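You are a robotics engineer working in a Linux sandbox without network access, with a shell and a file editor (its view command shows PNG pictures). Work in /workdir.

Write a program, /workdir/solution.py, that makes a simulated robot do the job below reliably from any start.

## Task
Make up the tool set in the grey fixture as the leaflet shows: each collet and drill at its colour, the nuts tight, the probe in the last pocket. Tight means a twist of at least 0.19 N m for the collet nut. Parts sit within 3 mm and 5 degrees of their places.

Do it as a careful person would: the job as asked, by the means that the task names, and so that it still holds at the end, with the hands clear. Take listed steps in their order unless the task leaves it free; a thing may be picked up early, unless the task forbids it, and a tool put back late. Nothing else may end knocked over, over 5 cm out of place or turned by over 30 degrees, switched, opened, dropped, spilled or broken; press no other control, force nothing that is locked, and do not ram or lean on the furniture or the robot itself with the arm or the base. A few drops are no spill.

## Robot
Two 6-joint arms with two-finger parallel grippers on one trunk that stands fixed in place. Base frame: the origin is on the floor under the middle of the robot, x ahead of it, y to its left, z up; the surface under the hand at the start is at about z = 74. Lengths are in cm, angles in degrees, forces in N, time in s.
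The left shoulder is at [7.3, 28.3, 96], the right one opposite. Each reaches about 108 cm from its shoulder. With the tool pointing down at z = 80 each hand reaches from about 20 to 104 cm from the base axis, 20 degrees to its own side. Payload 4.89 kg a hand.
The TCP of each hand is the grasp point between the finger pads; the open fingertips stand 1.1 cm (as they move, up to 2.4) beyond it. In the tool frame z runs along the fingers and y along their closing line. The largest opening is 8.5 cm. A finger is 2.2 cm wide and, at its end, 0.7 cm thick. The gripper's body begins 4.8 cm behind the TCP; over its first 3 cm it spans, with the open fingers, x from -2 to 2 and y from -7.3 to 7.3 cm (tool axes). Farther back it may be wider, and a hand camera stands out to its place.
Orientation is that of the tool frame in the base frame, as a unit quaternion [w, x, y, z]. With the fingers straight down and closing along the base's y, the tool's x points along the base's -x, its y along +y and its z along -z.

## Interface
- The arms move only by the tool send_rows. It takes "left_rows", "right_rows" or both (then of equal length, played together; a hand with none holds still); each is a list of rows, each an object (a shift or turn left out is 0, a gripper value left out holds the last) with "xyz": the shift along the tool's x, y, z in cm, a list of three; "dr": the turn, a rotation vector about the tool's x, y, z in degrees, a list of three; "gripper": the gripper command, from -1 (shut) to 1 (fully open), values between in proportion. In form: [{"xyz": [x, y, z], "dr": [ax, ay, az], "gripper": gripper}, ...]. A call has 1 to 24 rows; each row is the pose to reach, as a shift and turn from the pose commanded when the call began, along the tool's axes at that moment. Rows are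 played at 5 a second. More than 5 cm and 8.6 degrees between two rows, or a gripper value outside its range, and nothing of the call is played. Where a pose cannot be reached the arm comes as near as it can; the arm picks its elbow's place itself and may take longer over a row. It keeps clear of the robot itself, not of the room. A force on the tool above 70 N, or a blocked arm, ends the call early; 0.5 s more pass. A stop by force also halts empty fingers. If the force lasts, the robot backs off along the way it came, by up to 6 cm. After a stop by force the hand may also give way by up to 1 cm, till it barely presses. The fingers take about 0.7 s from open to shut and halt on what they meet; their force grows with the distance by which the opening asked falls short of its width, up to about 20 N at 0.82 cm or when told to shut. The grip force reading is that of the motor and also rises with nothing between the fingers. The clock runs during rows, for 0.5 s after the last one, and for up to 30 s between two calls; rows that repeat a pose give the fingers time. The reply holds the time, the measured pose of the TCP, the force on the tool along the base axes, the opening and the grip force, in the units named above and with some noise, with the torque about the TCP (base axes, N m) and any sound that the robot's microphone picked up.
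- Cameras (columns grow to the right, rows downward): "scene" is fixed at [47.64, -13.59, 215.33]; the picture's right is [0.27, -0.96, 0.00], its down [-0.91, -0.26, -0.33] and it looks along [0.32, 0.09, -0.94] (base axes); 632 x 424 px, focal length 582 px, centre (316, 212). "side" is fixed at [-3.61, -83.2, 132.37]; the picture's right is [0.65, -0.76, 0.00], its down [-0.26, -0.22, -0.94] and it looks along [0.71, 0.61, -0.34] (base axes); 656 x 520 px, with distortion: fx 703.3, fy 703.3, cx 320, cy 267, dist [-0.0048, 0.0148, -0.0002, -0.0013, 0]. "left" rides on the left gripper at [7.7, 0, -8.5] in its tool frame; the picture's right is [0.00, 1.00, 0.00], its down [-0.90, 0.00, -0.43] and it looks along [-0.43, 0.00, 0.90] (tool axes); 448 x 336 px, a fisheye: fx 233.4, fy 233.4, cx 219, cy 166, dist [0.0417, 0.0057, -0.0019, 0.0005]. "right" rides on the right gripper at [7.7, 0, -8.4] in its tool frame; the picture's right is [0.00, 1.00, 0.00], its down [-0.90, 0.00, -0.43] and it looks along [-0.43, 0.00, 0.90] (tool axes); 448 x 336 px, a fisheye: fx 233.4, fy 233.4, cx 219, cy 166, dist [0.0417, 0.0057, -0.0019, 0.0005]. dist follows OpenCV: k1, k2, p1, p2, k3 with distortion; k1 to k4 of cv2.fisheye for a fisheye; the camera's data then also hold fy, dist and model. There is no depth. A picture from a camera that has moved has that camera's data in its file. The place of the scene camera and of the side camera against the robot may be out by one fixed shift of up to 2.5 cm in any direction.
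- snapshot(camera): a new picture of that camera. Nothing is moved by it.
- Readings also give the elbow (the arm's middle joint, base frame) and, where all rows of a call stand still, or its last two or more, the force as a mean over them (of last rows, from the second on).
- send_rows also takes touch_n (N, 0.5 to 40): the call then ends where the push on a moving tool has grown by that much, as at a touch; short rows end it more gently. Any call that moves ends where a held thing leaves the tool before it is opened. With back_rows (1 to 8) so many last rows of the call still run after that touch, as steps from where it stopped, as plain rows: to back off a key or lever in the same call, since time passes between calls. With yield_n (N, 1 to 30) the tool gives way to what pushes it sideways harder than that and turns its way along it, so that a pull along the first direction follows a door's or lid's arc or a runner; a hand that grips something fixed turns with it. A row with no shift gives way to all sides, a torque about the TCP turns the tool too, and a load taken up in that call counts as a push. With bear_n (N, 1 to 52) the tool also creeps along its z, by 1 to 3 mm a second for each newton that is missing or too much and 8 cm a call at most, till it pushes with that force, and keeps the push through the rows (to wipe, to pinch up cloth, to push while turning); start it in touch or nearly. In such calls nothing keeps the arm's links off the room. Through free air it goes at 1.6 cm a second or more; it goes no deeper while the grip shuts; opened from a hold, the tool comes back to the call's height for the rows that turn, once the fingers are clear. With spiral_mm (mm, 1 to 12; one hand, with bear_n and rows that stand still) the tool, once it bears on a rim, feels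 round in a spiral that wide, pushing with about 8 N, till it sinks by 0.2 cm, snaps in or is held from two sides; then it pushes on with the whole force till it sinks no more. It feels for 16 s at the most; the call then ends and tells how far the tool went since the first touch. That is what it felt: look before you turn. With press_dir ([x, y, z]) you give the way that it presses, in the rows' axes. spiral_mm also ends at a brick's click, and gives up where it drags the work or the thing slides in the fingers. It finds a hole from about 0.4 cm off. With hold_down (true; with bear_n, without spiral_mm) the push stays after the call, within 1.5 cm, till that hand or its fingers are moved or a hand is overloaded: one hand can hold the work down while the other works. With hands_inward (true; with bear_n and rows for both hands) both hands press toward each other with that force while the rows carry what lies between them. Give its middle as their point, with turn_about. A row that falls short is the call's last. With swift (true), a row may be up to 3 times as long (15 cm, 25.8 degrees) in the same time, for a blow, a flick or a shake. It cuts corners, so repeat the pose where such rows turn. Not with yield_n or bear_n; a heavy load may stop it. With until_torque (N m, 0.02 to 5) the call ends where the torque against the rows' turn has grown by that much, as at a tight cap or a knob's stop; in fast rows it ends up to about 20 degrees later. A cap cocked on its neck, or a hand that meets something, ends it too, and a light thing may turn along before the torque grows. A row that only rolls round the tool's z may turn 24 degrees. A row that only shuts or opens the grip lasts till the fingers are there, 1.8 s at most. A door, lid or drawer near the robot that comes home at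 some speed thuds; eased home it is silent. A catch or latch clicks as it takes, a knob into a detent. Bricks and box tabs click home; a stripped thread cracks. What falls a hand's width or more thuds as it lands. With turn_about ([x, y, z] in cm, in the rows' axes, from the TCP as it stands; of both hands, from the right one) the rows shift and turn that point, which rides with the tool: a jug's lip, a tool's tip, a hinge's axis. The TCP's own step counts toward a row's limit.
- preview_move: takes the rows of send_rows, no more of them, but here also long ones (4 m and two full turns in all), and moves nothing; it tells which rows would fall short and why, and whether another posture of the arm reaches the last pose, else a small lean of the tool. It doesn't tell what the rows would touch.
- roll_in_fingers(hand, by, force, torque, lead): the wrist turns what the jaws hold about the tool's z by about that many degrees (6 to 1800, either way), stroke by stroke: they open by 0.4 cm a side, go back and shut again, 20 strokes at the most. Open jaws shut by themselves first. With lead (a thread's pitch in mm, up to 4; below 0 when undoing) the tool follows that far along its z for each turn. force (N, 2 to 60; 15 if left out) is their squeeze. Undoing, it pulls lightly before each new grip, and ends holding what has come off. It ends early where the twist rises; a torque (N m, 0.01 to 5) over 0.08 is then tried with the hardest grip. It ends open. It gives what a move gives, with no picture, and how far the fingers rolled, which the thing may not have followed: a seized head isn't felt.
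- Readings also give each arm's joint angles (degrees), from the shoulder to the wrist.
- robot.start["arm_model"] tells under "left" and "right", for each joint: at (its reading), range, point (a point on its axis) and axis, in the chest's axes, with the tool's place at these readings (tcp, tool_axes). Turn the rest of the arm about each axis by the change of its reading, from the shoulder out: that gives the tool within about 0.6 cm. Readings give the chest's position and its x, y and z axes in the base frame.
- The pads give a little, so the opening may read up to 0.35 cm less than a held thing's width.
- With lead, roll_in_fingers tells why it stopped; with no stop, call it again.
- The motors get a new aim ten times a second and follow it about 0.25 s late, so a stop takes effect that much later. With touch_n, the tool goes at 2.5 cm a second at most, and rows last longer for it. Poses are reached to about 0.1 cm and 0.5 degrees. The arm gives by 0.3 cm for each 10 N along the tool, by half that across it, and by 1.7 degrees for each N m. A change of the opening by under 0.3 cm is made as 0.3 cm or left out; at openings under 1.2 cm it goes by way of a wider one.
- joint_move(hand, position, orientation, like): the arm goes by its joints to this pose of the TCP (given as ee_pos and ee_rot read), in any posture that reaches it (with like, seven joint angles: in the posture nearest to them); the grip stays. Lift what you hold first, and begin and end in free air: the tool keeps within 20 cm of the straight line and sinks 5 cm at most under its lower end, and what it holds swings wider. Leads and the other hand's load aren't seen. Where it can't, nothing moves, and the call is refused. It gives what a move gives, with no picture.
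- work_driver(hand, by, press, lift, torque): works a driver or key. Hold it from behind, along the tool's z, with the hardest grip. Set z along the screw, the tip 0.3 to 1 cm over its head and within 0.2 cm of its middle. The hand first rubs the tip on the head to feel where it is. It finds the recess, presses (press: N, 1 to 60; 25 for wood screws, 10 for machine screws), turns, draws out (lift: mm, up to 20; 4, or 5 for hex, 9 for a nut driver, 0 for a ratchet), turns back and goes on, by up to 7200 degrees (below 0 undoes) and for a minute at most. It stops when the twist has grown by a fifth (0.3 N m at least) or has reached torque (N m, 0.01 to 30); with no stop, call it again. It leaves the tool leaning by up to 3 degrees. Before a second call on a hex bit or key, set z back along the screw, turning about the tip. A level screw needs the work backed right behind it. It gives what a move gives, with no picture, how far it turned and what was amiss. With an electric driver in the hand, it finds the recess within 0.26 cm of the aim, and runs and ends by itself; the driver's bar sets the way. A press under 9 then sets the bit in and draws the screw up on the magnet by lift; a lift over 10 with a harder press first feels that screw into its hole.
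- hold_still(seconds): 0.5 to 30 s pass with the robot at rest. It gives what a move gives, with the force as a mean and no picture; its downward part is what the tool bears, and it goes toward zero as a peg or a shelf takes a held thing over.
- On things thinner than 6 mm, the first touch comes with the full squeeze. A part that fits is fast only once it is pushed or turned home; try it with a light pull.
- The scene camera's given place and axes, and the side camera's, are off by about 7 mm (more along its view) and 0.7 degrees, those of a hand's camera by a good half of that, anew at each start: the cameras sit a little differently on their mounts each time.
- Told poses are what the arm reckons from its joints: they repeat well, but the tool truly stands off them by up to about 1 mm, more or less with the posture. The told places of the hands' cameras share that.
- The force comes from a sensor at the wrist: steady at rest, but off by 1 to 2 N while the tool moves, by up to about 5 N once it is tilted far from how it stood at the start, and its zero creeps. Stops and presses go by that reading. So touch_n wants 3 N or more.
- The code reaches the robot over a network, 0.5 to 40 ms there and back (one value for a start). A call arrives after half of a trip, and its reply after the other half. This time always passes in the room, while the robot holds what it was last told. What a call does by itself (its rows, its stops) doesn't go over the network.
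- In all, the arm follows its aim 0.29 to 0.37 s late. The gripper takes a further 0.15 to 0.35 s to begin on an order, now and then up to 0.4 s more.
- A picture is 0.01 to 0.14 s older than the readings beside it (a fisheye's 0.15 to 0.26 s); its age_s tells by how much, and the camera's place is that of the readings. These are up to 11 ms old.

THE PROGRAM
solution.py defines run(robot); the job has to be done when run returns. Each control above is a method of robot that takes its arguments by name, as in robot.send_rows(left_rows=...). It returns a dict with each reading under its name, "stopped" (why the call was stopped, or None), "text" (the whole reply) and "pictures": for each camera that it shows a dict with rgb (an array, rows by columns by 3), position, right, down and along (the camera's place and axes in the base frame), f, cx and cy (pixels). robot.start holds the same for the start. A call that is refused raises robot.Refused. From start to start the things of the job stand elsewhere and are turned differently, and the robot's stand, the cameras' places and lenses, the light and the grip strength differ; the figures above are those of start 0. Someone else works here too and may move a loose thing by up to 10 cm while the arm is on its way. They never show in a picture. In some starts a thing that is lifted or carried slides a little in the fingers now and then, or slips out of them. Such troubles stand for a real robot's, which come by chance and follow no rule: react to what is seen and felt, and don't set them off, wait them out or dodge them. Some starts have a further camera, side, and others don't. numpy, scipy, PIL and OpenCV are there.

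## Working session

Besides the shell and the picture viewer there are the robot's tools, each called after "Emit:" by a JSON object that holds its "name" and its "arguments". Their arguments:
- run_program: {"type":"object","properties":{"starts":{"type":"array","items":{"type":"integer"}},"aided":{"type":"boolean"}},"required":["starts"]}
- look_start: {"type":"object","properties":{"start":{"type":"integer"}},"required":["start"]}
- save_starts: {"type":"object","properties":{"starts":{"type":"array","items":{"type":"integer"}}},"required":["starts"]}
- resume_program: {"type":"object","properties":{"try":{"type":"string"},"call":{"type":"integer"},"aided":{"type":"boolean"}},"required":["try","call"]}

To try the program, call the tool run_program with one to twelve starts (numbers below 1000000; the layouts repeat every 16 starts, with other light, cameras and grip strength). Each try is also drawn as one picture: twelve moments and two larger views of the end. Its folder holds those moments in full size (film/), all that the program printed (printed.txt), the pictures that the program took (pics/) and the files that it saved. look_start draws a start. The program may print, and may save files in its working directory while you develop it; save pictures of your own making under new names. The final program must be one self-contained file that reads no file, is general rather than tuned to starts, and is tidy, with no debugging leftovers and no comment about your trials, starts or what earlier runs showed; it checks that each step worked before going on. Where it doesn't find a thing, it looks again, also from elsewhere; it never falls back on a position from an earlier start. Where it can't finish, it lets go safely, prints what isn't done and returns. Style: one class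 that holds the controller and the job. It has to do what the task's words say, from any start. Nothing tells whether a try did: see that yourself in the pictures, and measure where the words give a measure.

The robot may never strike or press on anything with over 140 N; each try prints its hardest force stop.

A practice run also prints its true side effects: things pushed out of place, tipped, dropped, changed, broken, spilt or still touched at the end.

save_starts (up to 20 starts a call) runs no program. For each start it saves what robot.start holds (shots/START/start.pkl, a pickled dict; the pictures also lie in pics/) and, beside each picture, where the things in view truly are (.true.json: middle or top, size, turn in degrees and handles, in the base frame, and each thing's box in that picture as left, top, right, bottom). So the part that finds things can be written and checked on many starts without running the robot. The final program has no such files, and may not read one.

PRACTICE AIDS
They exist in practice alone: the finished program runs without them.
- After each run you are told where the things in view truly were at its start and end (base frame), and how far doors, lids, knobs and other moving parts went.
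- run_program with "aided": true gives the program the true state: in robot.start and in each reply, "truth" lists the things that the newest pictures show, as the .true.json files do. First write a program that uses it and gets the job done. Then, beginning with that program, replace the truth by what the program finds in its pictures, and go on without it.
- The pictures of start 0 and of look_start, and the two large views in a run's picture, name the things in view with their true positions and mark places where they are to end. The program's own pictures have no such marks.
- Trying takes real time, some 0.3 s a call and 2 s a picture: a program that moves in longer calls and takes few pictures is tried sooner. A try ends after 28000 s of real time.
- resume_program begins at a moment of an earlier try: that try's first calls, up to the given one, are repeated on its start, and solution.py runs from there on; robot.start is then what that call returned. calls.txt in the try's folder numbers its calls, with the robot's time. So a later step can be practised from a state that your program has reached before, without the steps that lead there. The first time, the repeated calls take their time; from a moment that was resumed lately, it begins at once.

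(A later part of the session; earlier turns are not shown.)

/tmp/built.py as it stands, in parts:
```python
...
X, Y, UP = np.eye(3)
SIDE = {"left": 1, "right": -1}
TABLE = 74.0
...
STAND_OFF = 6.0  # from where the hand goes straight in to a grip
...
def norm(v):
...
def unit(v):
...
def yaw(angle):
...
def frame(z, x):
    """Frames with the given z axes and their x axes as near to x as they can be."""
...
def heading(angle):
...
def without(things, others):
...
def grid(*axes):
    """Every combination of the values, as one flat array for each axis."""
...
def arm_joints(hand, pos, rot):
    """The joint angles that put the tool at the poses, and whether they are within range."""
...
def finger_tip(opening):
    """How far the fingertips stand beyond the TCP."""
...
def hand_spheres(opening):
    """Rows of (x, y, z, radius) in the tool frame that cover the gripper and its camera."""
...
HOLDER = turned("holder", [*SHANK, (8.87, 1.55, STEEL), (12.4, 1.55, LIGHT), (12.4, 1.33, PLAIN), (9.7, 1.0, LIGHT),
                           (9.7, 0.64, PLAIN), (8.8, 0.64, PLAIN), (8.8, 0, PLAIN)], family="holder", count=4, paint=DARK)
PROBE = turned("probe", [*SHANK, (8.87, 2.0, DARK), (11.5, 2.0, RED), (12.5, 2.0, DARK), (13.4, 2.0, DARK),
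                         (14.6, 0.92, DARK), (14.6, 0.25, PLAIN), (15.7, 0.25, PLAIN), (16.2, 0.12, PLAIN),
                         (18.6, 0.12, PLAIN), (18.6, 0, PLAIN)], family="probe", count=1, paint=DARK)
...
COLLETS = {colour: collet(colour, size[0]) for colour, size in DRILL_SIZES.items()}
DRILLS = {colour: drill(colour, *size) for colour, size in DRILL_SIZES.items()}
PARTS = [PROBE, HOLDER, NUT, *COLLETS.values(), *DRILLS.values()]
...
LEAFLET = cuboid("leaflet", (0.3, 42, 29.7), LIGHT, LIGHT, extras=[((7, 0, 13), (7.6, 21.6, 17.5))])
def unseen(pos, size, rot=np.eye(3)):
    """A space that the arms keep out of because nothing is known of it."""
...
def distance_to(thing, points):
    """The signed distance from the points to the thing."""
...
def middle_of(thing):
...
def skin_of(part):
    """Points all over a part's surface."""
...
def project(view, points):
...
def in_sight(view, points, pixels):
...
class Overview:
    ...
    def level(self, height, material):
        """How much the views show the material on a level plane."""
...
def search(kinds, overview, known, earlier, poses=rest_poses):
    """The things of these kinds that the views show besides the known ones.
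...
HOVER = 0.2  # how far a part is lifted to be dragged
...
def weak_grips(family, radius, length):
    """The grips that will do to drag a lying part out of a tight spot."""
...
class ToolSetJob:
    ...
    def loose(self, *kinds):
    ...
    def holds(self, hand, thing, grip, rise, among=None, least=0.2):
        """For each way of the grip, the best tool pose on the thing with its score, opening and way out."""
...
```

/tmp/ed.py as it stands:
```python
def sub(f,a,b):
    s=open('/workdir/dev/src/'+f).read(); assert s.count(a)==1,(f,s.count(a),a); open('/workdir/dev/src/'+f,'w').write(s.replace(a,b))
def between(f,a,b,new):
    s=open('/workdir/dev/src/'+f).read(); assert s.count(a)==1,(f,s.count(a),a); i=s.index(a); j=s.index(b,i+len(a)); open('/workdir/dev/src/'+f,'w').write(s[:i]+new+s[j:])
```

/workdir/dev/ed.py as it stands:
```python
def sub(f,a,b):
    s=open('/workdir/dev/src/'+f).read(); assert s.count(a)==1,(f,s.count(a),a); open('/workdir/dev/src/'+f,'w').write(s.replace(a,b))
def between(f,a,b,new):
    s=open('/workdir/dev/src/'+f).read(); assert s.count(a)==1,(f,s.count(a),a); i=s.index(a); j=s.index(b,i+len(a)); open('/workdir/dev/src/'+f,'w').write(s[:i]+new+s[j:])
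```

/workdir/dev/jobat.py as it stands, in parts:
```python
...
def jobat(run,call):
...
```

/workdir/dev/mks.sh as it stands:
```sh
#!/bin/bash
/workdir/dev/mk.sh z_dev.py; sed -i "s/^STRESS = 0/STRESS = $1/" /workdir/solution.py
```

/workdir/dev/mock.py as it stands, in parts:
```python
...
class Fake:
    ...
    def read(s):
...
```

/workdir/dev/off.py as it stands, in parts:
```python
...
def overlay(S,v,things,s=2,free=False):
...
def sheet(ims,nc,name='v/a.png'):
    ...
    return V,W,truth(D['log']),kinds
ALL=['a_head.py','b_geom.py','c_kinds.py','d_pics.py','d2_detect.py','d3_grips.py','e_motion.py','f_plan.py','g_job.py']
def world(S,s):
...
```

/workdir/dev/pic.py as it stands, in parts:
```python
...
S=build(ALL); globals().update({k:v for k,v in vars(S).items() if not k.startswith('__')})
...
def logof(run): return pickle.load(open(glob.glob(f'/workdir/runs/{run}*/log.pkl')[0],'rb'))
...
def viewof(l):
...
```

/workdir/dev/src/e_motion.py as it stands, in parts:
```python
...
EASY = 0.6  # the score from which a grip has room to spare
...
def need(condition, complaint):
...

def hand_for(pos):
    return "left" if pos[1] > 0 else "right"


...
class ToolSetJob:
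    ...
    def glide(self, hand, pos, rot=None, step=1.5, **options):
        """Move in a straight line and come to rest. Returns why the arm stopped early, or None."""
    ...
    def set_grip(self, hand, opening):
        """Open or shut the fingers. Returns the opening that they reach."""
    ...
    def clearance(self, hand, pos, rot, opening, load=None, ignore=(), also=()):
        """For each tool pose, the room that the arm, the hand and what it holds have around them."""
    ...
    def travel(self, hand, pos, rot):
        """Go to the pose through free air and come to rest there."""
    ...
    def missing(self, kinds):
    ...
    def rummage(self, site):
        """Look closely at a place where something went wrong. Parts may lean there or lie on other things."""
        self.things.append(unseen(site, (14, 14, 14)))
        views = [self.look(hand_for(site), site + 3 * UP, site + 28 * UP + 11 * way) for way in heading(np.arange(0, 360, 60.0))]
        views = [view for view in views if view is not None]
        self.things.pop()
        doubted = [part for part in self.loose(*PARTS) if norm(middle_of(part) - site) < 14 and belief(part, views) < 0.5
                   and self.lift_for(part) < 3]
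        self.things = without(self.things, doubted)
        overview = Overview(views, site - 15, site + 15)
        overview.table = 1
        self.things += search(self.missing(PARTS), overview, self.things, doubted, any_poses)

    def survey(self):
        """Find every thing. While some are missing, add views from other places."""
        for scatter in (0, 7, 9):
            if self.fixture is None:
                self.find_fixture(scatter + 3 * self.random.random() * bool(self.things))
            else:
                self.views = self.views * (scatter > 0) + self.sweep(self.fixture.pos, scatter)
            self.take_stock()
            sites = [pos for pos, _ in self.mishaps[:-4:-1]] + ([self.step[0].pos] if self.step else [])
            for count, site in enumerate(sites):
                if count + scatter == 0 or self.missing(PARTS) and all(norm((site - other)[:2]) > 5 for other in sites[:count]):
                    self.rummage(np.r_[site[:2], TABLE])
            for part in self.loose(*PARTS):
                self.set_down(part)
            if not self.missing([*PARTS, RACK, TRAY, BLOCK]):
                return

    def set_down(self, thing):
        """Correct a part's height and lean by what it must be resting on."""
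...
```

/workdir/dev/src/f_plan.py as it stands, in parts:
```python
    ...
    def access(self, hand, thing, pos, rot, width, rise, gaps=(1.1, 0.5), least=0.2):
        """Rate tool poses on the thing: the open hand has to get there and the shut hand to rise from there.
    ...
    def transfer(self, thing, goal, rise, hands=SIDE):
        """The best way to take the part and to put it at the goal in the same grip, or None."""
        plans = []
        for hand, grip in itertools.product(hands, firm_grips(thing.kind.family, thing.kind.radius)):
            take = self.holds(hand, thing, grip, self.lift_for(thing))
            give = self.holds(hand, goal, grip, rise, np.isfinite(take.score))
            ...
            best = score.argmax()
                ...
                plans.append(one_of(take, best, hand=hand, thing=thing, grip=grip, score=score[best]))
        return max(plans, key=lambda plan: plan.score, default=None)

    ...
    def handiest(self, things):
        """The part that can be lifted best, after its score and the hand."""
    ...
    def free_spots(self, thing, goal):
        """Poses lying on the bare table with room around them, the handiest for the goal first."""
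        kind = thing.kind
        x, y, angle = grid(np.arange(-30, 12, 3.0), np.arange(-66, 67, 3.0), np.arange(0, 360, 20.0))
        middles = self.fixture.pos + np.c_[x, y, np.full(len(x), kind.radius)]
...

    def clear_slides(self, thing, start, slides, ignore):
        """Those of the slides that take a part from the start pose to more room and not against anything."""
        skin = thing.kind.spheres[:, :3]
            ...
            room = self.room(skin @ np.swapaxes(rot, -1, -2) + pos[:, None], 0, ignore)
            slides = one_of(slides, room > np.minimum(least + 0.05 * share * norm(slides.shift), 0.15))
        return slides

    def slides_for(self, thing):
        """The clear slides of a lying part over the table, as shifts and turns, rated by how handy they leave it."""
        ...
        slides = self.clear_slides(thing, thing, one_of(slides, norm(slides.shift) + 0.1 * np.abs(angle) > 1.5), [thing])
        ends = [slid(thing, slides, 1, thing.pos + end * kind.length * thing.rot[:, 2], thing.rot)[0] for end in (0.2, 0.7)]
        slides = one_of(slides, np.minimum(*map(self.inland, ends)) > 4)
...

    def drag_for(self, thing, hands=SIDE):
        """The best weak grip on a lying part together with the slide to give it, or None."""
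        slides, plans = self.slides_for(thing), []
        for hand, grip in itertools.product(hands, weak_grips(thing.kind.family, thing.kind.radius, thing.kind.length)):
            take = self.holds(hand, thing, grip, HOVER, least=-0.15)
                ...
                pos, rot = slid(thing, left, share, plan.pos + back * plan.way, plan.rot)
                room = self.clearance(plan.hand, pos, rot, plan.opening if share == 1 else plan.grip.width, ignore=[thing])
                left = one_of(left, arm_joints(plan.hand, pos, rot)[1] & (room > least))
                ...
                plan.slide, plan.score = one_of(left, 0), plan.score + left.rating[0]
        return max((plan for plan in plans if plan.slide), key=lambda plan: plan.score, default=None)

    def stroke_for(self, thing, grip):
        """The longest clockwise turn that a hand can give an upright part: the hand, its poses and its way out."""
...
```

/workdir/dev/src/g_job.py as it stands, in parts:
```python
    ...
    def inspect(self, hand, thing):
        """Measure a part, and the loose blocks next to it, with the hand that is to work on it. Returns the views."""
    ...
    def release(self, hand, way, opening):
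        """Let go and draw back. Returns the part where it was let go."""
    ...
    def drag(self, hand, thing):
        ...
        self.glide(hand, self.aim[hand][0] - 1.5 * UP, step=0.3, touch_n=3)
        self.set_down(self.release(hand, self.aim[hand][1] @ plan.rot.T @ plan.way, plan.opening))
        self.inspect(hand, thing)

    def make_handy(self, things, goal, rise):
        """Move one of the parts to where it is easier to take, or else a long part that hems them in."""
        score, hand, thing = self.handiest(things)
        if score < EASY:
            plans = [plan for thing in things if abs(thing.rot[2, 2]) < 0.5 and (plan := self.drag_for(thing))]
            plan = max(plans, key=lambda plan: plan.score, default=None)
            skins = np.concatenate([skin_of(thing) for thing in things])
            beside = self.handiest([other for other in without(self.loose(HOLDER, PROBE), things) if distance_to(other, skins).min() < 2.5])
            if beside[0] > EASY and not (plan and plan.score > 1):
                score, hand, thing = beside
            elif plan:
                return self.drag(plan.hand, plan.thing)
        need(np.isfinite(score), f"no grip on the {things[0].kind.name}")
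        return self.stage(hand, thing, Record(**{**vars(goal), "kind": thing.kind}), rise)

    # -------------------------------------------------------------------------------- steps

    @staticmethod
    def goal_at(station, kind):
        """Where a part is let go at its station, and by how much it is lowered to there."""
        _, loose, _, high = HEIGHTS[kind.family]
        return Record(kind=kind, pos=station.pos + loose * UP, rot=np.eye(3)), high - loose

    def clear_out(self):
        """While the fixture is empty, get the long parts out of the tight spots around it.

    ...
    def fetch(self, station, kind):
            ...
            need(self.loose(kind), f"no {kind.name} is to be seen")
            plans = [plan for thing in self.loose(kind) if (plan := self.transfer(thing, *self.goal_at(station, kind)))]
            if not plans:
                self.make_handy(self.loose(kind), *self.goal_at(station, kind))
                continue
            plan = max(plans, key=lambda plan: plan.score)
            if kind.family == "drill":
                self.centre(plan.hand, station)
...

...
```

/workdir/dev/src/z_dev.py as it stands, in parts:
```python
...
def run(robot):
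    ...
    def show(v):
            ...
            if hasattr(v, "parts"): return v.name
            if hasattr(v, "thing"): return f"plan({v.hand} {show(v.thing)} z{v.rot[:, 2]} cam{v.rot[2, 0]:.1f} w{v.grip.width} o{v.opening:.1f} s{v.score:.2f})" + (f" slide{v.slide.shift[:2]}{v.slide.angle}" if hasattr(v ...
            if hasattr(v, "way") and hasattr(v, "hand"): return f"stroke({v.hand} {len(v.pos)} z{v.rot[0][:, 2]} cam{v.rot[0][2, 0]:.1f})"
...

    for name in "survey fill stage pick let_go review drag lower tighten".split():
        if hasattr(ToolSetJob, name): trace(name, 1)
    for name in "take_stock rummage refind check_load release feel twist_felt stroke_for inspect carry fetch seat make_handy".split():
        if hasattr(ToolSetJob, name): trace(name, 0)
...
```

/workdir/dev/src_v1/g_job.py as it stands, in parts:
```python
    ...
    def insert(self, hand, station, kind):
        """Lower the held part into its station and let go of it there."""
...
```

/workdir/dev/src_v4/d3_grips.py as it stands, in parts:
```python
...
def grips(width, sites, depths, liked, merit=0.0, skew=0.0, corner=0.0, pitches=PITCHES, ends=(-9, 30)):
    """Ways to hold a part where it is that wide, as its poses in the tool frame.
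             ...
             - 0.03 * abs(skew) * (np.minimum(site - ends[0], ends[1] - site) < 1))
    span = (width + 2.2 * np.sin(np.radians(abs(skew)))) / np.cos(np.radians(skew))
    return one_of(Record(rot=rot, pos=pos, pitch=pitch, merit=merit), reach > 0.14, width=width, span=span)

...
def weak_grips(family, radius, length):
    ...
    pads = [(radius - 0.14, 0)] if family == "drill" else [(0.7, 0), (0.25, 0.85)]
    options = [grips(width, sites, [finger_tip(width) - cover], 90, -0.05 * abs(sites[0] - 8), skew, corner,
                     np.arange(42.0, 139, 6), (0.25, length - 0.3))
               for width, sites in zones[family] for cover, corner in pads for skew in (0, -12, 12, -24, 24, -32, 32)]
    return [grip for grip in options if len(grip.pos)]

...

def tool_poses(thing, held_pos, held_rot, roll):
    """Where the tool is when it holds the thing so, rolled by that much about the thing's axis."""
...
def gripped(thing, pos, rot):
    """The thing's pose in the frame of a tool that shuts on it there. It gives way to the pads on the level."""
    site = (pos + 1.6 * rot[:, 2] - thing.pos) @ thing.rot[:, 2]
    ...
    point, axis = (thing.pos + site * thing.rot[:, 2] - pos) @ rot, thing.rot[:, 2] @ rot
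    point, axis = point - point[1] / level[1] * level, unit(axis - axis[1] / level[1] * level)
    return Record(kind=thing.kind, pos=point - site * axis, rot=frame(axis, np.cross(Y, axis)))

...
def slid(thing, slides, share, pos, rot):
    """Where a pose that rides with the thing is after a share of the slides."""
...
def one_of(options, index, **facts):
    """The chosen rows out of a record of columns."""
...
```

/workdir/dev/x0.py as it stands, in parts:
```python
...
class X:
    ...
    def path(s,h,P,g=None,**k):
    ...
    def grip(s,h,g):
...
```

View /workdir/v/a.png

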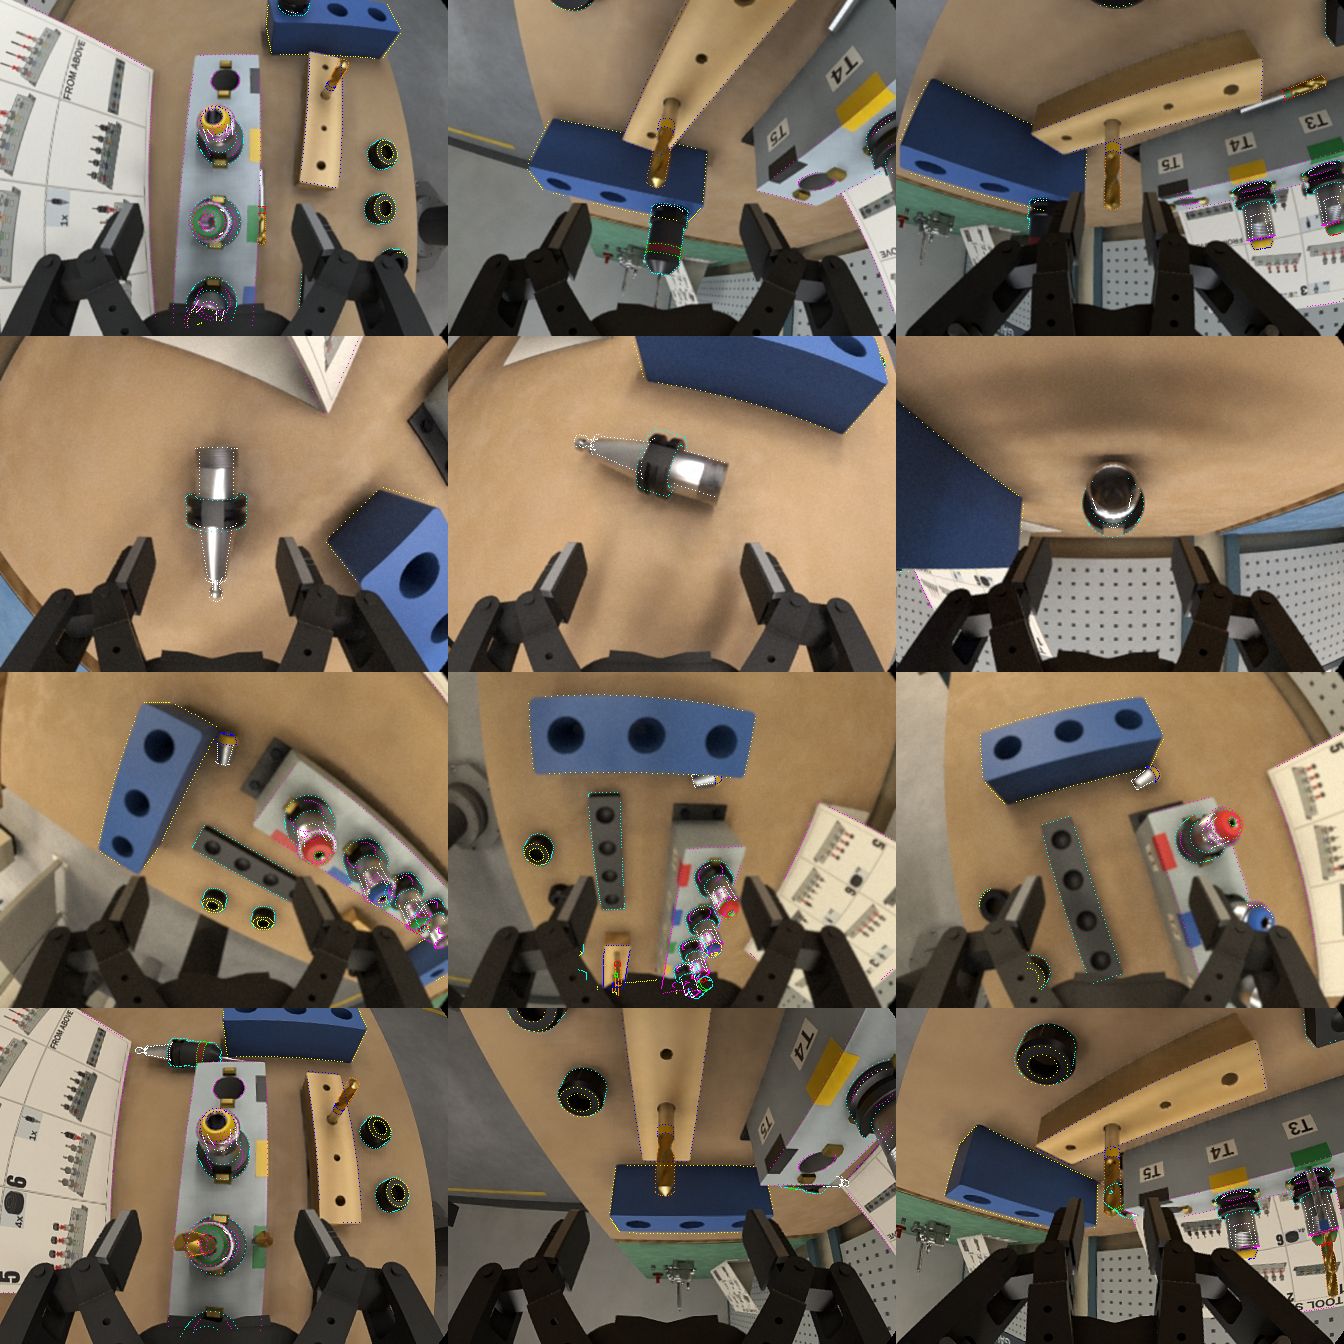

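```bash
cd /workdir/dev; cat jobat.py; grep -n "holder\[" ../runs/023_start43/out.txt | sed -n '20,34p' | cut -c1-150;  python3 - <<'E'
import sys; sys.path.insert(0,'/workdir/dev')
from pic import *
L=logof('023_start43'); P=[l for l in L if 'pic' in l and 160<l['n']<224]
ims=[]
for l in P:
    v=viewof(l); p=np.array([106.8,-2.3,76.3]); px=project(v,p)
    if in_sight(v,p,px): ims.append((norm(v.pos-p),overlay(S,v,v.things,1)))
ims.sort(key=lambda a:a[0]); sheet([i[1] for i in ims[:3]],3)
E
```

```text
import sys; sys.path.insert(0,'/workdir/dev')
from pic import *
import io
def jobat(run,call):
    K=[FIXTURE,RACK,TRAY,BLOCK,LEAFLET,*PARTS]
    class In(pickle.Unpickler):
        def persistent_load(s,i): return K[i]
    d=In(open(glob.glob(f'/workdir/runs/{run}*/state{call}.pkl')[0],'rb')).load()
    J=ToolSetJob(Record(start=d['reading'])); vars(J).update(d); return J
53:    #120 load False holder[89.99  4.96 90.16]t0 w4.59
54:    -> release holder[89.92  5.03 81.87]t0
55:  -> lower holder[89.92  5.03 81.87]t0
57:  #129 feel True above 0.67 holder[90.    4.97 81.67]t0 F0.5,0.3
60:  #142 feel True above -0.03 holder[90.    4.97 80.97]t0 F3.3,-0.4
62:  #148 refind holder[ 81.37 -45.22  76.32]t92 b0.68 n2
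63:  #148 t414 pick plan(right holder[ 81.37 -45.22  76.32]t92 z[-0.3   0.51 -0.8 ] cam-0.6 w4.6 o6.8 s2.48) [_,_]
64:    #152 refind holder[ 81.51 -45.44  76.32]t92 b0.47 n1
65:    #152 refind holder[ 81.36 -45.22  76.36]t92 b0.60 n3
66:  #156 t434 lower right holder[90.   -3.03 81.8 ]t0 8.40
73:  #167 feel False above 0.80 holder[90.   -3.03 81.8 ]t0 F1.0,-1.3
77:    holder[106.82  -2.35  76.21]t90 b0.68
80:  #222 t586 stage left holder[99.15 37.9  76.3 ]t91 holder[90.   -3.03 81.8 ]t0 8.40
81:    #229 refind holder[99.05 37.89 76.27]t90 b0.70 n2
82:    #229 t602 pick plan(left holder[99.05 37.89 76.27]t90 z[ 0.27 -0.09 -0.96] cam0.2 w4.6 o6.8 s2.10) [_,_]
```

View /workdir/v/a.png

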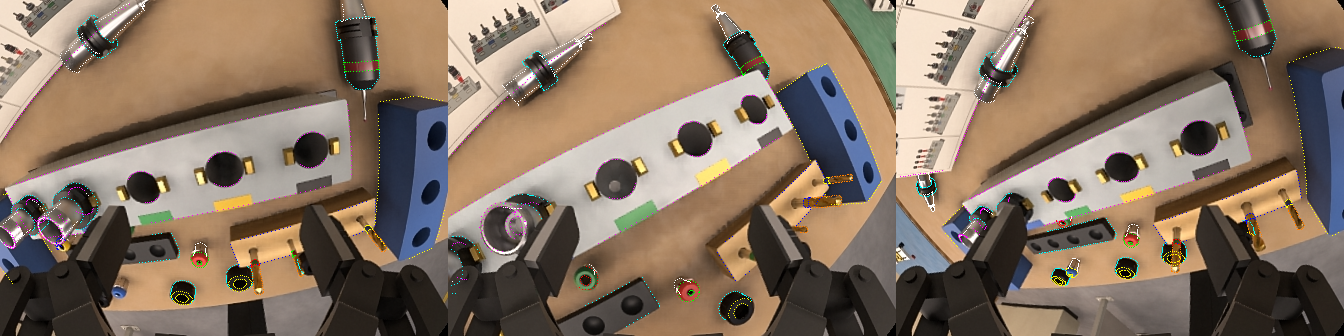

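```bash
cd /workdir/dev; cat mockdrop.py; cat > t43.py <<'E'
from jobat import *
J=jobat('023_start43',277); t=[p for p in J.loose(HOLDER)][0]; print(middle_of(t),t.rot[:,2]); leaf=[x for x in J.things if x.kind is LEAFLET][0]
print(leaf.pos,leaf.rot[:,1],distance_to(leaf,skin_of(t)).min())
def cnt():
    n=0;best=[]
    for h in SIDE:
        for g in weak_grips('holder',HOLDER.radius,HOLDER.length):
            k=J.holds(h,t,g,HOVER,least=-0.15); i=k.score.argmax()
            if np.isfinite(k.score[i]): best.append((k.score[i]+g.merit[i],h,g.width,g.span,k.rot[i][:,2]))
    return len(best),sorted(best,key=lambda b:-b[0])[:2]
print('all',cnt()); T=J.things
J.things=without(T,[leaf]); print('no leaf',cnt())
J.things=without(T,[p for s in J.stations for p in s.parts]); print('no parts',cnt())
J.things=[t]; print('alone',cnt())
E
python3 t43.py
```

```text
import sys; sys.path.insert(0,'/workdir/dev')
from mock import *
import mock as M
# planning test: a small part dropped at random free table spots / poses
rng=np.random.default_rng(int(sys.argv[2]))
for s in eval(sys.argv[1]):
  for trial in range(4):
    for fam in ('drill','nutside','nutflip','colletflip'):
        J,R,st=M.mock(s)
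        order={'drill':2,'nutside':3,'nutflip':3,'colletflip':1}[fam]; k=rng.integers(4)
        steps=J.steps(); station,kind=steps[4*order+k]
        for a,b in steps[:4*order+k]:
            p=J.loose(b)[0]; p.pos=a.pos+HEIGHTS[b.family][0]*UP; p.rot=np.eye(3); a.parts.append(p)
        t=J.loose(kind)[0]; J.things=without(J.things,J.loose(kind)[1:]); J.tighten=J.seat=lambda p:None
        while True:
            m=J.fixture.pos+[rng.uniform(-25,-4),rng.uniform(-25,25),0]
            if 'flip' in fam: t.rot=frame(-UP,X); t.pos=m+kind.length*UP
            else: t.rot=frame(heading(rng.uniform(0,360)),UP); t.pos=m+kind.radius*UP-t.rot@kind.middle
            if J.room((kind.spheres[:,:3]@t.rot.T+t.pos)[None],0,[t])[0]>0.05: break
        gap=min(distance_to(o,kind.spheres[:,:3]@t.rot.T+t.pos).min() for o in without(J.things,[t])); t0=time.time()
        try: J.fill(station,kind)
        except Trouble as e: st.o.append(f'FAIL {e}')
        print(s,fam,kind.name,(m-J.fixture.pos)[:2].round(),f'gap{gap:.1f} {time.time()-t0:.0f}s',' '.join(st.o),flush=True)
[106.82  -2.35  76.27] [-0.29  0.96 -0.01]
[106.27   5.33  74.  ] [-0.31  0.95  0.  ] -0.0838213639804497
all (0, [])
no leaf (0, [])
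no parts (0, [])
alone (27, [(np.float64(-0.42386592568230314), 'right', 1.1, np.float64(1.1), array([ 0.79,  0.23, -0.57])), (np.float64(-0.5213413475892458), 'left', 3.16, np.float64(3.16), array([ 0.56, -0.45, -0.7 ]))])
```

```bash
cd /workdir/dev; cp -r src src_v5; cat > /tmp/e3.py <<'E'
from ed import *
# pinches from any side for short parts
sub('d3_grips.py','''    span = (width + 2.2 * np.sin(np.radians(abs(skew)))) / np.cos(np.radians(skew))
''','''    sin, cos = heading(abs(skew))[1::-1]
    span = min((width + 2.2 * sin) / cos, (ends[1] + 0.3) * sin + width * cos)
''')
sub('d3_grips.py','''    options = [grips(width, sites, [finger_tip(width) - cover], 90, -0.05 * abs(sites[0] - 8), skew, corner,
                     np.arange(42.0, 139, 6), (0.25, length - 0.3))
               for width, sites in zones[family] for cover, corner in pads for skew in (0, -12, 12, -24, 24, -32, 32)]
''','''    shapes = [(*zone, skew) for zone in zones[family] for skew in (0, -12, 12, -24, 24, -32, 32)]
    shapes += [(2 * radius, [length / 2], skew) for skew in (-50, 50, -68, 68, 86) if length < 4]
    options = [grips(width, sites, [finger_tip(width) - cover], 90, -0.05 * abs(sites[0] - 8), skew, corner,
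                     np.arange(42.0, 139, 6), (0.25, length - 0.3))
               for width, sites, skew in shapes for cover, corner in pads]
''')
sub('d3_grips.py','''    point, axis = point - point[1] / level[1] * level, unit(axis - axis[1] / level[1] * level)
''','''    point, axis = point - point[1] / level[1] * level, unit(axis - (abs(axis[1]) < 0.7) * axis[1] / level[1] * level)
''')
sub('d3_grips.py','''It gives way to the pads on the level."""''','''It gives way to the pads on the level,
    and they turn it straight unless they meet it end to end.
    """''')
between('f_plan.py','''    def slides_for(self, thing):''','''        ends = [slid(''','''    def rated(self, thing, slides):
        """The best of the clear slides of a lying part over the table, rated by how handy they leave it."""
        kind, slides = thing.kind, self.clear_slides(thing, thing, slides, [thing])
''')
sub('f_plan.py','''        slides, plans = self.slides_for(thing), []
''','''        axis, steps = unit(thing.rot[:, 2] * [1, 1, 0]), np.array([0, 1, 2, 4, 6, 9, 12, -1, -2, -4, -6, -9, -12])
        along, across, angle = grid(np.arange(-18, 19, 2.0), steps, 6.0 * steps)
        slides = Record(shift=np.outer(along, axis) + np.outer(across, np.cross(UP, axis)), angle=angle)
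        slides, plans = self.rated(thing, one_of(slides, norm(slides.shift) + 0.1 * np.abs(angle) > 1.5)), []
''')
sub('f_plan.py','''plan.opening if share == 1 else plan.grip.width, ignore''','''plan.opening if share == 1 else plan.grip.span, ignore''')
sub('f_plan.py','''    def stroke_for(self, thing, grip):''','''    def shove_for(self, thing, hands=SIDE):
        """The best way to shove a lying part with the shut fingertips: along its axis, across it or round. Or None."""
        kind, axis, plans = thing.kind, unit(thing.rot[:, 2] * [1, 1, 0]), []
        side, centre = np.cross(UP, axis), middle_of(thing) + (kind is HOLDER) * 1.6 * axis
        lines = [(0, axis), *((share * kind.length, side) for share in ((0, -0.45, 0.3) if kind.length > 4 else (0,)))]
        for (lever, way), sense in itertools.product(lines, (1, -1)):
            way, lengths = sense * way, np.array([1.5, 3, 4.5] if lever else [1.5, 3, 5, 8, 12, 17])
            angles = sense * np.degrees(np.arctan2(lengths * np.sign(lever), 1.3 * abs(lever))) if lever else 0 * lengths
            slides = self.rated(thing, Record(shift=np.outer(lengths * (0.2 if lever else 1), way), angle=angles, length=lengths))
            pos, rot = shoving_poses(thing, centre + lever * axis, way)
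            for hand in hands if len(slides.length) else ():
                score, _, out = self.access(hand, thing, pos, rot, 0.0, 0, gaps=(0,), least=0.1)
                score += 0.2 * self.random.random(len(score)) - 0.3 * (pos[:, 2] - centre[2])
                able, gone = np.argsort(-score)[:min(300, np.isfinite(score).sum())], 0
                for index in np.argsort(slides.length):
                    for gone in np.arange(gone + 1, slides.length[index] + 1.5):
                        able = able[arm_joints(hand, pos[able] + gone * way, rot[able])[1]]
                        able = able[self.clearance(hand, pos[able] + gone * way, rot[able], 0, ignore=[thing]) > 0.1]
                    plans += [Record(hand=hand, thing=thing, pos=pos[best], rot=rot[best], way=out[best], slide=one_of(slides, index),
                                     push=(slides.length[index] + 0.4) * way, score=score[best] + slides.rating[index] - 3)
                              for best in able[:1]]
        return max(plans, key=lambda plan: plan.score, default=None)

    def stroke_for(self, thing, grip):''')
sub('d3_grips.py','''def tool_poses(thing, held_pos''','''def shoving_poses(thing, site, way):
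    """Poses of the shut hand just behind a lying part, from which the fingertips would push it that way at the site."""
    share, tilt, bearing, roll = grid([0, 0.8, 1.4, 1.82], np.radians(np.arange(5, 66, 10)), *[np.arange(0, 360, 22.5)] * 2)
    rot = frame(np.sin(tilt)[:, None] * heading(bearing) - np.cos(tilt)[:, None] * UP, X) @ yaw(roll)
    fingers = hand_spheres(0.0)[hand_spheres(0.0)[:, 2] > -2]
    points, pos = fingers[:, :3] @ np.swapaxes(rot, -1, -2), site - finger_tip(0) * rot[:, :, 2]
    pos[:, 2] = skin_of(thing)[:, 2].min() + np.maximum(share * thing.kind.radius, 0.2) - (points[..., 2] - fingers[:, 3]).min(1)

    def gap(index, ahead):
        return (distance_to(thing, points[index] + pos[index, None] + ahead * way) - fingers[:, 3]).min(1)

    near = every = np.arange(len(pos))
    while len(near := near[gap(near, 0) < 0.25]):
        pos[near] -= 0.2 * way
    biting = gap(every, 0.9) < -0.12
    return pos[biting], rot[biting]


def tool_poses(thing, held_pos''')
sub('g_job.py','''        self.set_down(self.release(hand, self.aim[hand][1] @ plan.rot.T @ plan.way, plan.opening))
        self.inspect(hand, thing)
''','''        self.set_down(self.release(hand, self.aim[hand][1] @ plan.rot.T @ plan.way, plan.opening))
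        self.follow(hand, thing)

    def shove(self, hand, thing):
        """Push a lying part that can't be gripped with the shut fingertips."""
        self.inspect(hand, thing)
        plan = self.shove_for(thing, [hand])
        need(plan, f"no room to shove the {thing.kind.name}")
        self.set_grip(hand, 0)
        need(self.travel(hand, plan.pos + STAND_OFF * plan.way, plan.rot), f"no way to the {thing.kind.name}")
        self.at_work = plan.pos, plan.rot
        self.glide(hand, plan.pos, step=0.4, touch_n=4)
        self.glide(hand, self.aim[hand][0] + plan.push, step=0.4, touch_n=12)
        self.glide(hand, self.aim[hand][0] - 0.4 * unit(plan.push) + 0.3 * UP)
        self.glide(hand, self.aim[hand][0] + STAND_OFF * plan.way, step=0.5, touch_n=10)
        self.mishaps.append(self.at_work)
        thing.pos, thing.rot = slid(thing, plan.slide, 1, thing.pos - HOVER * UP, thing.rot)
        self.follow(hand, thing)

    def follow(self, hand, thing):
        """See where a part has come to rest after a slide."""
        try:
            self.inspect(hand, thing)
        except Trouble:
            self.things = without(self.things, [thing])
            self.rummage(middle_of(thing))
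            need(not self.missing([thing.kind]), f"the {thing.kind.name} has rolled away")
''')
sub('e_motion.py','''        self.things.append(unseen(site, (14, 14, 14)))
''','''        site = np.r_[site[:2], TABLE]
        self.things.append(unseen(site, (14, 14, 14)))
''')
sub('e_motion.py','''self.rummage(np.r_[site[:2], TABLE])''','''self.rummage(site)''')
sub('e_motion.py','''        self.things += search(self.missing(PARTS), overview, self.things, doubted, any_poses)
''','''        for part in search(self.missing(PARTS), overview, self.things, doubted, any_poses):
            self.set_down(part)
            self.things.append(part)
''')
between('g_job.py','''            plans = [plan for thing in things if abs(thing.rot[2, 2]) < 0.5 and (plan := self.drag_for(thing))]''','''        need(np.isfinite(score), f"no grip on the {things''','''            lying = [thing for thing in things if abs(thing.rot[2, 2]) < 0.5]
            drag = best_of(map(self.drag_for, lying))
            skins = np.concatenate([skin_of(thing) for thing in things])
            beside = self.handiest([other for other in without(self.loose(HOLDER, PROBE), things) if distance_to(other, skins).min() < 2.5])
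            if beside[0] > EASY and not (drag and drag.score > 1):
                score, hand, thing = beside
            elif drag and (drag.score > -2 or np.isfinite(score)):
                return self.drag(drag.hand, drag.thing)
            elif not np.isfinite(score) and (plan := best_of([drag, *map(self.shove_for, lying)])):
                return (self.drag if plan is drag else self.shove)(plan.hand, plan.thing)
''')
sub('e_motion.py','''def hand_for(pos):''','''def best_of(plans):
    """The plan with the highest score, or None if there is none."""
    return max(filter(None, plans), key=lambda plan: plan.score, default=None)


def hand_for(pos):''')
import re
for f in ('f_plan.py','g_job.py'):
    s=open('/workdir/dev/src/'+f).read()
    s=s.replace('max(plans, key=lambda plan: plan.score, default=None)','best_of(plans)').replace('max(plans, key=lambda plan: plan.score)','best_of(plans)')
    s=s.replace('max((plan for plan in plans if plan.slide), key=lambda plan: plan.score, default=None)','best_of(plan for plan in plans if plan.slide)')
    open('/workdir/dev/src/'+f,'w').write(s)
sub('g_job.py','''            plans = [plan for thing in self.loose(kind) if (plan := self.transfer(thing, *self.goal_at(station, kind)))]
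            if not plans:
                self.make_handy(self.loose(kind), *self.goal_at(station, kind))
                continue
            plan = best_of(plans)
''','''            plan = best_of(self.transfer(thing, *self.goal_at(station, kind)) for thing in self.loose(kind))
            if not plan:
                self.make_handy(self.loose(kind), *self.goal_at(station, kind))
                continue
''')
sub('z_dev.py','review drag lower','review drag shove lower')
sub('z_dev.py','''            if hasattr(v, "thing"): return''','''            if hasattr(v, "push"): return f"shove({v.hand} push{v.push[:2]} z{v.rot[:, 2]} s{v.score:.2f})"
            if hasattr(v, "thing"): return''')
sub('z_dev.py','seat make_handy".split()','seat make_handy shove_for".split()')
E
python3 /tmp/e3.py; cat > t43.py <<'E'
from jobat import *
for run,call,kind in (('023_start43',277,HOLDER),('023_start40',1001,DRILLS['green']),('023_start45',934,COLLETS['yellow'])):
    J=jobat(run,call); t=J.loose(kind)[0]; print(run,middle_of(t),t.rot[:,2]); t0=time.time()
    p=J.drag_for(t); print(' drag',p and (p.hand,p.score,p.grip.span,p.rot[:,2],p.slide),time.time()-t0); t0=time.time()
    p=J.shove_for(t); print(' shove',p and (p.hand,p.score,p.pos,p.rot[:,2],p.push,p.slide),time.time()-t0)
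E
python3 t43.py
```

```text
023_start43 [106.82  -2.35  76.27] [-0.29  0.96 -0.01]
 drag None 7.390274286270142
 shove None 6.323879241943359
023_start40 [85.18 -5.14 74.63] [-0.04  1.   -0.03]
 drag None 3.357055902481079
 shove ('left', np.float64(-7.826922290109847), array([83.25,  1.06, 76.64]), array([ 0.71,  0.  , -0.71]), array([ 0.07, -1.9 ,  0.  ]), namespace(shift=array([ 0.05, -1.5 ,  0.  ]), angle=np.float64(0.0), length=np.float64(1.5), rating=np.float64(-5.278294124420128))) 5.9512457847595215
023_start45 [89.76 33.62 75.16] [0.94 0.33 0.05]
 drag ('left', np.float64(1.4526707948849675), np.float64(4.159183578918581), array([-0.  ,  0.17, -0.98]), namespace(shift=array([6.32, 0.09, 0.  ]), angle=np.float64(0.0), rating=np.float64(1.97372939791504))) 6.935973167419434
 shove ('left', np.float64(-0.6108161316114629), array([86.69, 32.05, 77.65]), array([ 0.1 ,  0.24, -0.97]), array([7.93, 2.77, 0.  ]), namespace(shift=array([7.55, 2.64, 0.  ]), angle=np.float64(0.0), length=np.float64(8.0), rating=np.float64(2.079759829952917))) 3.481494903564453
```

```bash
cd /workdir/dev; cat > /tmp/e4.py <<'E'
from ed import *
between('f_plan.py','''        lines = [(0, axis)''','''            for hand in hands if len''','''        lines = [(0, angle) for angle in (0, 90, 180, 270)]
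        lines += [(end, sense * (90 + np.sign(end) * slant)) for end in (-0.46, 0.42) for sense in (1, -1) for slant in (0, 60) if kind.length > 4]
        for share, angle in lines:
            along, across, lengths = *heading(angle)[:2], np.array([1.5, 3, 5, 8, 12, 17][:4 if share else 6])
            way, swing = along * axis + across * side, np.degrees(np.arctan(np.sign(share) * across * lengths / kind.length))
            slides = Record(shift=np.outer(lengths, way - bool(share) * across / 2 * side), angle=swing, length=lengths)
            slides = self.rated(thing, slides)
            pos, rot = shoving_poses(thing, middle_of(thing) + share * kind.length * axis if share else centre, way)
''')
E
python3 /tmp/e4.py; cat > t44.py <<'E'
from jobat import *
J=jobat('023_start43',277); t=J.loose(HOLDER)[0]; axis=unit(t.rot[:,2]*[1,1,0]); side=np.cross(UP,axis); T=J.things
for lev,way in ((1.6,side),(-5.7,side),(5.2,side),(0,axis),(0,-axis)):
    pos,rot=shoving_poses(t,middle_of(t)+lev*axis,way)
    for h in SIDE:
        f=arm_joints(h,pos,rot)[1]; out=[]
        for name,things in (('all',T),('noleaf',[x for x in T if x.kind is not LEAFLET]),('fix',[t,J.fixture])):
            J.things=things; c=J.clearance(h,pos[f],rot[f],0,ignore=[t]); out.append(f'{name} {c.max(initial=-9):.2f} n{(c>.1).sum()}')
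        J.things=T; sc=J.access(h,t,pos,rot,0.0,0,gaps=(0,),least=0.1)[0]
        print(lev,way[:2],h,len(pos),f.sum(),out,np.isfinite(sc).sum())
J=jobat('023_start40',1001); t=J.loose(DRILLS['green'])[0]
p=J.shove_for(t); print(' shove',p and (p.hand,p.score,p.pos,p.rot[:,2],p.push,p.slide))
E
python3 t44.py
```

```text
1.6 [-0.96 -0.29] left 6536 0 ['all -9.00 n0', 'noleaf -9.00 n0', 'fix -9.00 n0'] 0
1.6 [-0.96 -0.29] right 6536 0 ['all -9.00 n0', 'noleaf -9.00 n0', 'fix -9.00 n0'] 0
-5.7 [-0.96 -0.29] left 3388 0 ['all -9.00 n0', 'noleaf -9.00 n0', 'fix -9.00 n0'] 0
-5.7 [-0.96 -0.29] right 3388 0 ['all -9.00 n0', 'noleaf -9.00 n0', 'fix -9.00 n0'] 0
5.2 [-0.96 -0.29] left 4902 17 ['all -2.13 n0', 'noleaf -2.13 n0', 'fix -0.61 n0'] 0
5.2 [-0.96 -0.29] right 4902 0 ['all -9.00 n0', 'noleaf -9.00 n0', 'fix -9.00 n0'] 0
0 [-0.29  0.96] left 4556 0 ['all -9.00 n0', 'noleaf -9.00 n0', 'fix -9.00 n0'] 0
0 [-0.29  0.96] right 4556 69 ['all -2.56 n0', 'noleaf -2.56 n0', 'fix -0.28 n0'] 0
0 [ 0.29 -0.96] left 5724 419 ['all 1.33 n21', 'noleaf 1.33 n21', 'fix 2.29 n34'] 10
0 [ 0.29 -0.96] right 5724 16 ['all -2.54 n0', 'noleaf -2.54 n0', 'fix -0.74 n0'] 0
 shove ('right', np.float64(-7.890684832393131), array([83.25,  1.06, 76.64]), array([ 0.71,  0.  , -0.71]), array([ 0.07, -1.9 ,  0.  ]), namespace(shift=array([ 0.05, -1.5 ,  0.  ]), angle=np.float64(0.0), length=np.float64(1.5), rating=np.float64(-5.278294124420128)))
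```

```bash
cd /workdir/dev; cat > t44.py <<'E'
from jobat import *
J=jobat('023_start40',1001); t=J.loose(DRILLS['green'])[0]
print([(x.kind.name,middle_of(x)[:2]) for x in J.things if norm(middle_of(x)-middle_of(t))<20 and (x.kind.boxes is not None or middle_of(x)[0]<87)])
def spy(plans):
    for p in plans: print(p.hand,f'{p.score:.2f} r{p.slide.rating:.2f}',p.push[:2],p.slide.angle,p.pos,p.rot[:,2])
S.best_of=spy
r=J.rated
def rated(th,sl):
    o=r(th,sl); print(sl.shift[-1][:2],sl.angle[-1].round(),o.length,o.rating); return o
J.rated=rated
J.shove_for(t)
E
python3 t44.py
```

```text
[('fixture', array([89.97, -2.98])), ('drill block', array([ 76.94, -17.54])), ('tray', array([77.49,  9.59])), ('nut', array([68.5 , -4.88])), ('nut', array([ 67.36, -12.65])), ('green drill', array([85.18, -5.14]))]
[-0.61 16.99] 0.0 [17.   1.5  3.   5.   8.  12. ] [-3.88 -5.23 -5.26 -5.3  -5.37 -5.46]
[-16.99  -0.61] 0.0 [3.  1.5] [-1.06 -2.63]
[  0.61 -16.99] 0.0 [1.5] [-5.28]
[16.99  0.61] -0.0 [] []
[-4.   -0.14] -39.0 [3.  1.5] [-3.15 -4.92]
[-2.25  6.85] -22.0 [8.  5.  3.  1.5] [-1.89 -3.5  -4.78 -5.07]
[4.   0.14] 39.0 [] []
[1.75 7.  ] 22.0 [] []
[-4.   -0.14] 39.0 [5.  3.  8.  1.5] [-1.36 -1.42 -1.51 -3.47]
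[-1.75 -7.  ] 22.0 [1.5] [-4.97]
[4.   0.14] -39.0 [] []
[ 2.25 -6.85] -22.0 [] []
left -7.92 r-5.28 [ 0.07 -1.9 ] 0.0 [83.25  1.06 76.64] [ 0.71  0.   -0.71]
right -7.89 r-5.28 [ 0.07 -1.9 ] 0.0 [83.25  1.06 76.64] [ 0.71  0.   -0.71]
```

```bash
cd /workdir/dev; cat > /tmp/e5.py <<'E'
from ed import *
sub('f_plan.py','''    def clear_slides(self, thing, start, slides, ignore):
        """Those of the slides that take a part from the start pose to more room and not against anything."""''','''    def clear_slides(self, thing, start, slides, ignore, gain=0.05):
        """Those of the slides that take a part from the start pose against nothing, and gain that much room per cm."""''')
sub('f_plan.py','least + 0.05 * share','least + gain * share')
sub('f_plan.py','''        kind, slides = thing.kind, self.clear_slides(thing, thing, slides, [thing])
''','''        kind = thing.kind
''')
sub('f_plan.py','''        """The best of the clear slides of a lying''','''        """The best of the slides of a lying''')
sub('f_plan.py','''        slides, plans = self.rated(thing, one_of(slides, norm(slides.shift) + 0.1 * np.abs(angle) > 1.5)), []
''','''        slides = one_of(slides, norm(slides.shift) + 0.1 * np.abs(angle) > 1.5)
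        slides, plans = self.rated(thing, self.clear_slides(thing, thing, slides, [thing])), []
''')
sub('f_plan.py','''            slides = self.rated(thing, slides)
''','''            slides = self.rated(thing, self.clear_slides(thing, thing, slides, [thing], -0.1))
''')
sub('d3_grips.py','''    share, tilt, bearing, roll = grid([0, 0.8, 1.4, 1.82], np.radians(np.arange(5, 66, 10)), *[np.arange(0, 360, 22.5)] * 2)
''','''    shares, angles = [0, 1.0, 1.82] if thing.kind.radius > 1 else [0], np.arange(0, 360, 22.5)
    share, aside, tilt, bearing, roll = grid(shares, [0, 0.8, -0.8], np.radians(np.arange(5, 66, 10)), angles, angles)
''')
sub('d3_grips.py','''site - finger_tip(0) * rot[:, :, 2]
''','''site - finger_tip(0) * rot[:, :, 2]
    pos += np.outer(aside, np.cross(UP, way))
''')
sub('d3_grips.py','''    return pos[biting], rot[biting]''','''    return pos[biting], rot[biting], -0.5 * np.abs(aside[biting]) - 0.2 * share[biting]''')
sub('f_plan.py','''            pos, rot = shoving_poses(''','''            pos, rot, merit = shoving_poses(''')
sub('f_plan.py','''                score += 0.2 * self.random.random(len(score)) - 0.3 * (pos[:, 2] - centre[2])
''','''                score += merit + 0.2 * self.random.random(len(score))
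''')
sub('d3_grips.py','''from which the fingertips would push it that way at the site."""''','''from which the fingertips would push it that way at the site.

    Returns them with their merits.
    """''')
E
python3 /tmp/e5.py; time python3 t44.py | grep -v "^\["
```

```text
Traceback (most recent call last):
  File "/workdir/dev/t44.py", line 11, in <module>
    J.shove_for(t)
    ~~~~~~~~~~~^^^
  File "/tmp/built.py", line 1423, in shove_for
    slides = self.rated(thing, self.clear_slides(thing, thing, slides, [thing], -0.1))
  File "/workdir/dev/t44.py", line 9, in rated
    o=r(th,sl); print(sl.shift[-1][:2],sl.angle[-1].round(),o.length,o.rating); return o
                      ~~~~~~~~^^^^
IndexError: index -1 is out of bounds for axis 0 with size 0

real	0m4.260s
user	0m3.985s
sys	0m0.484s
```

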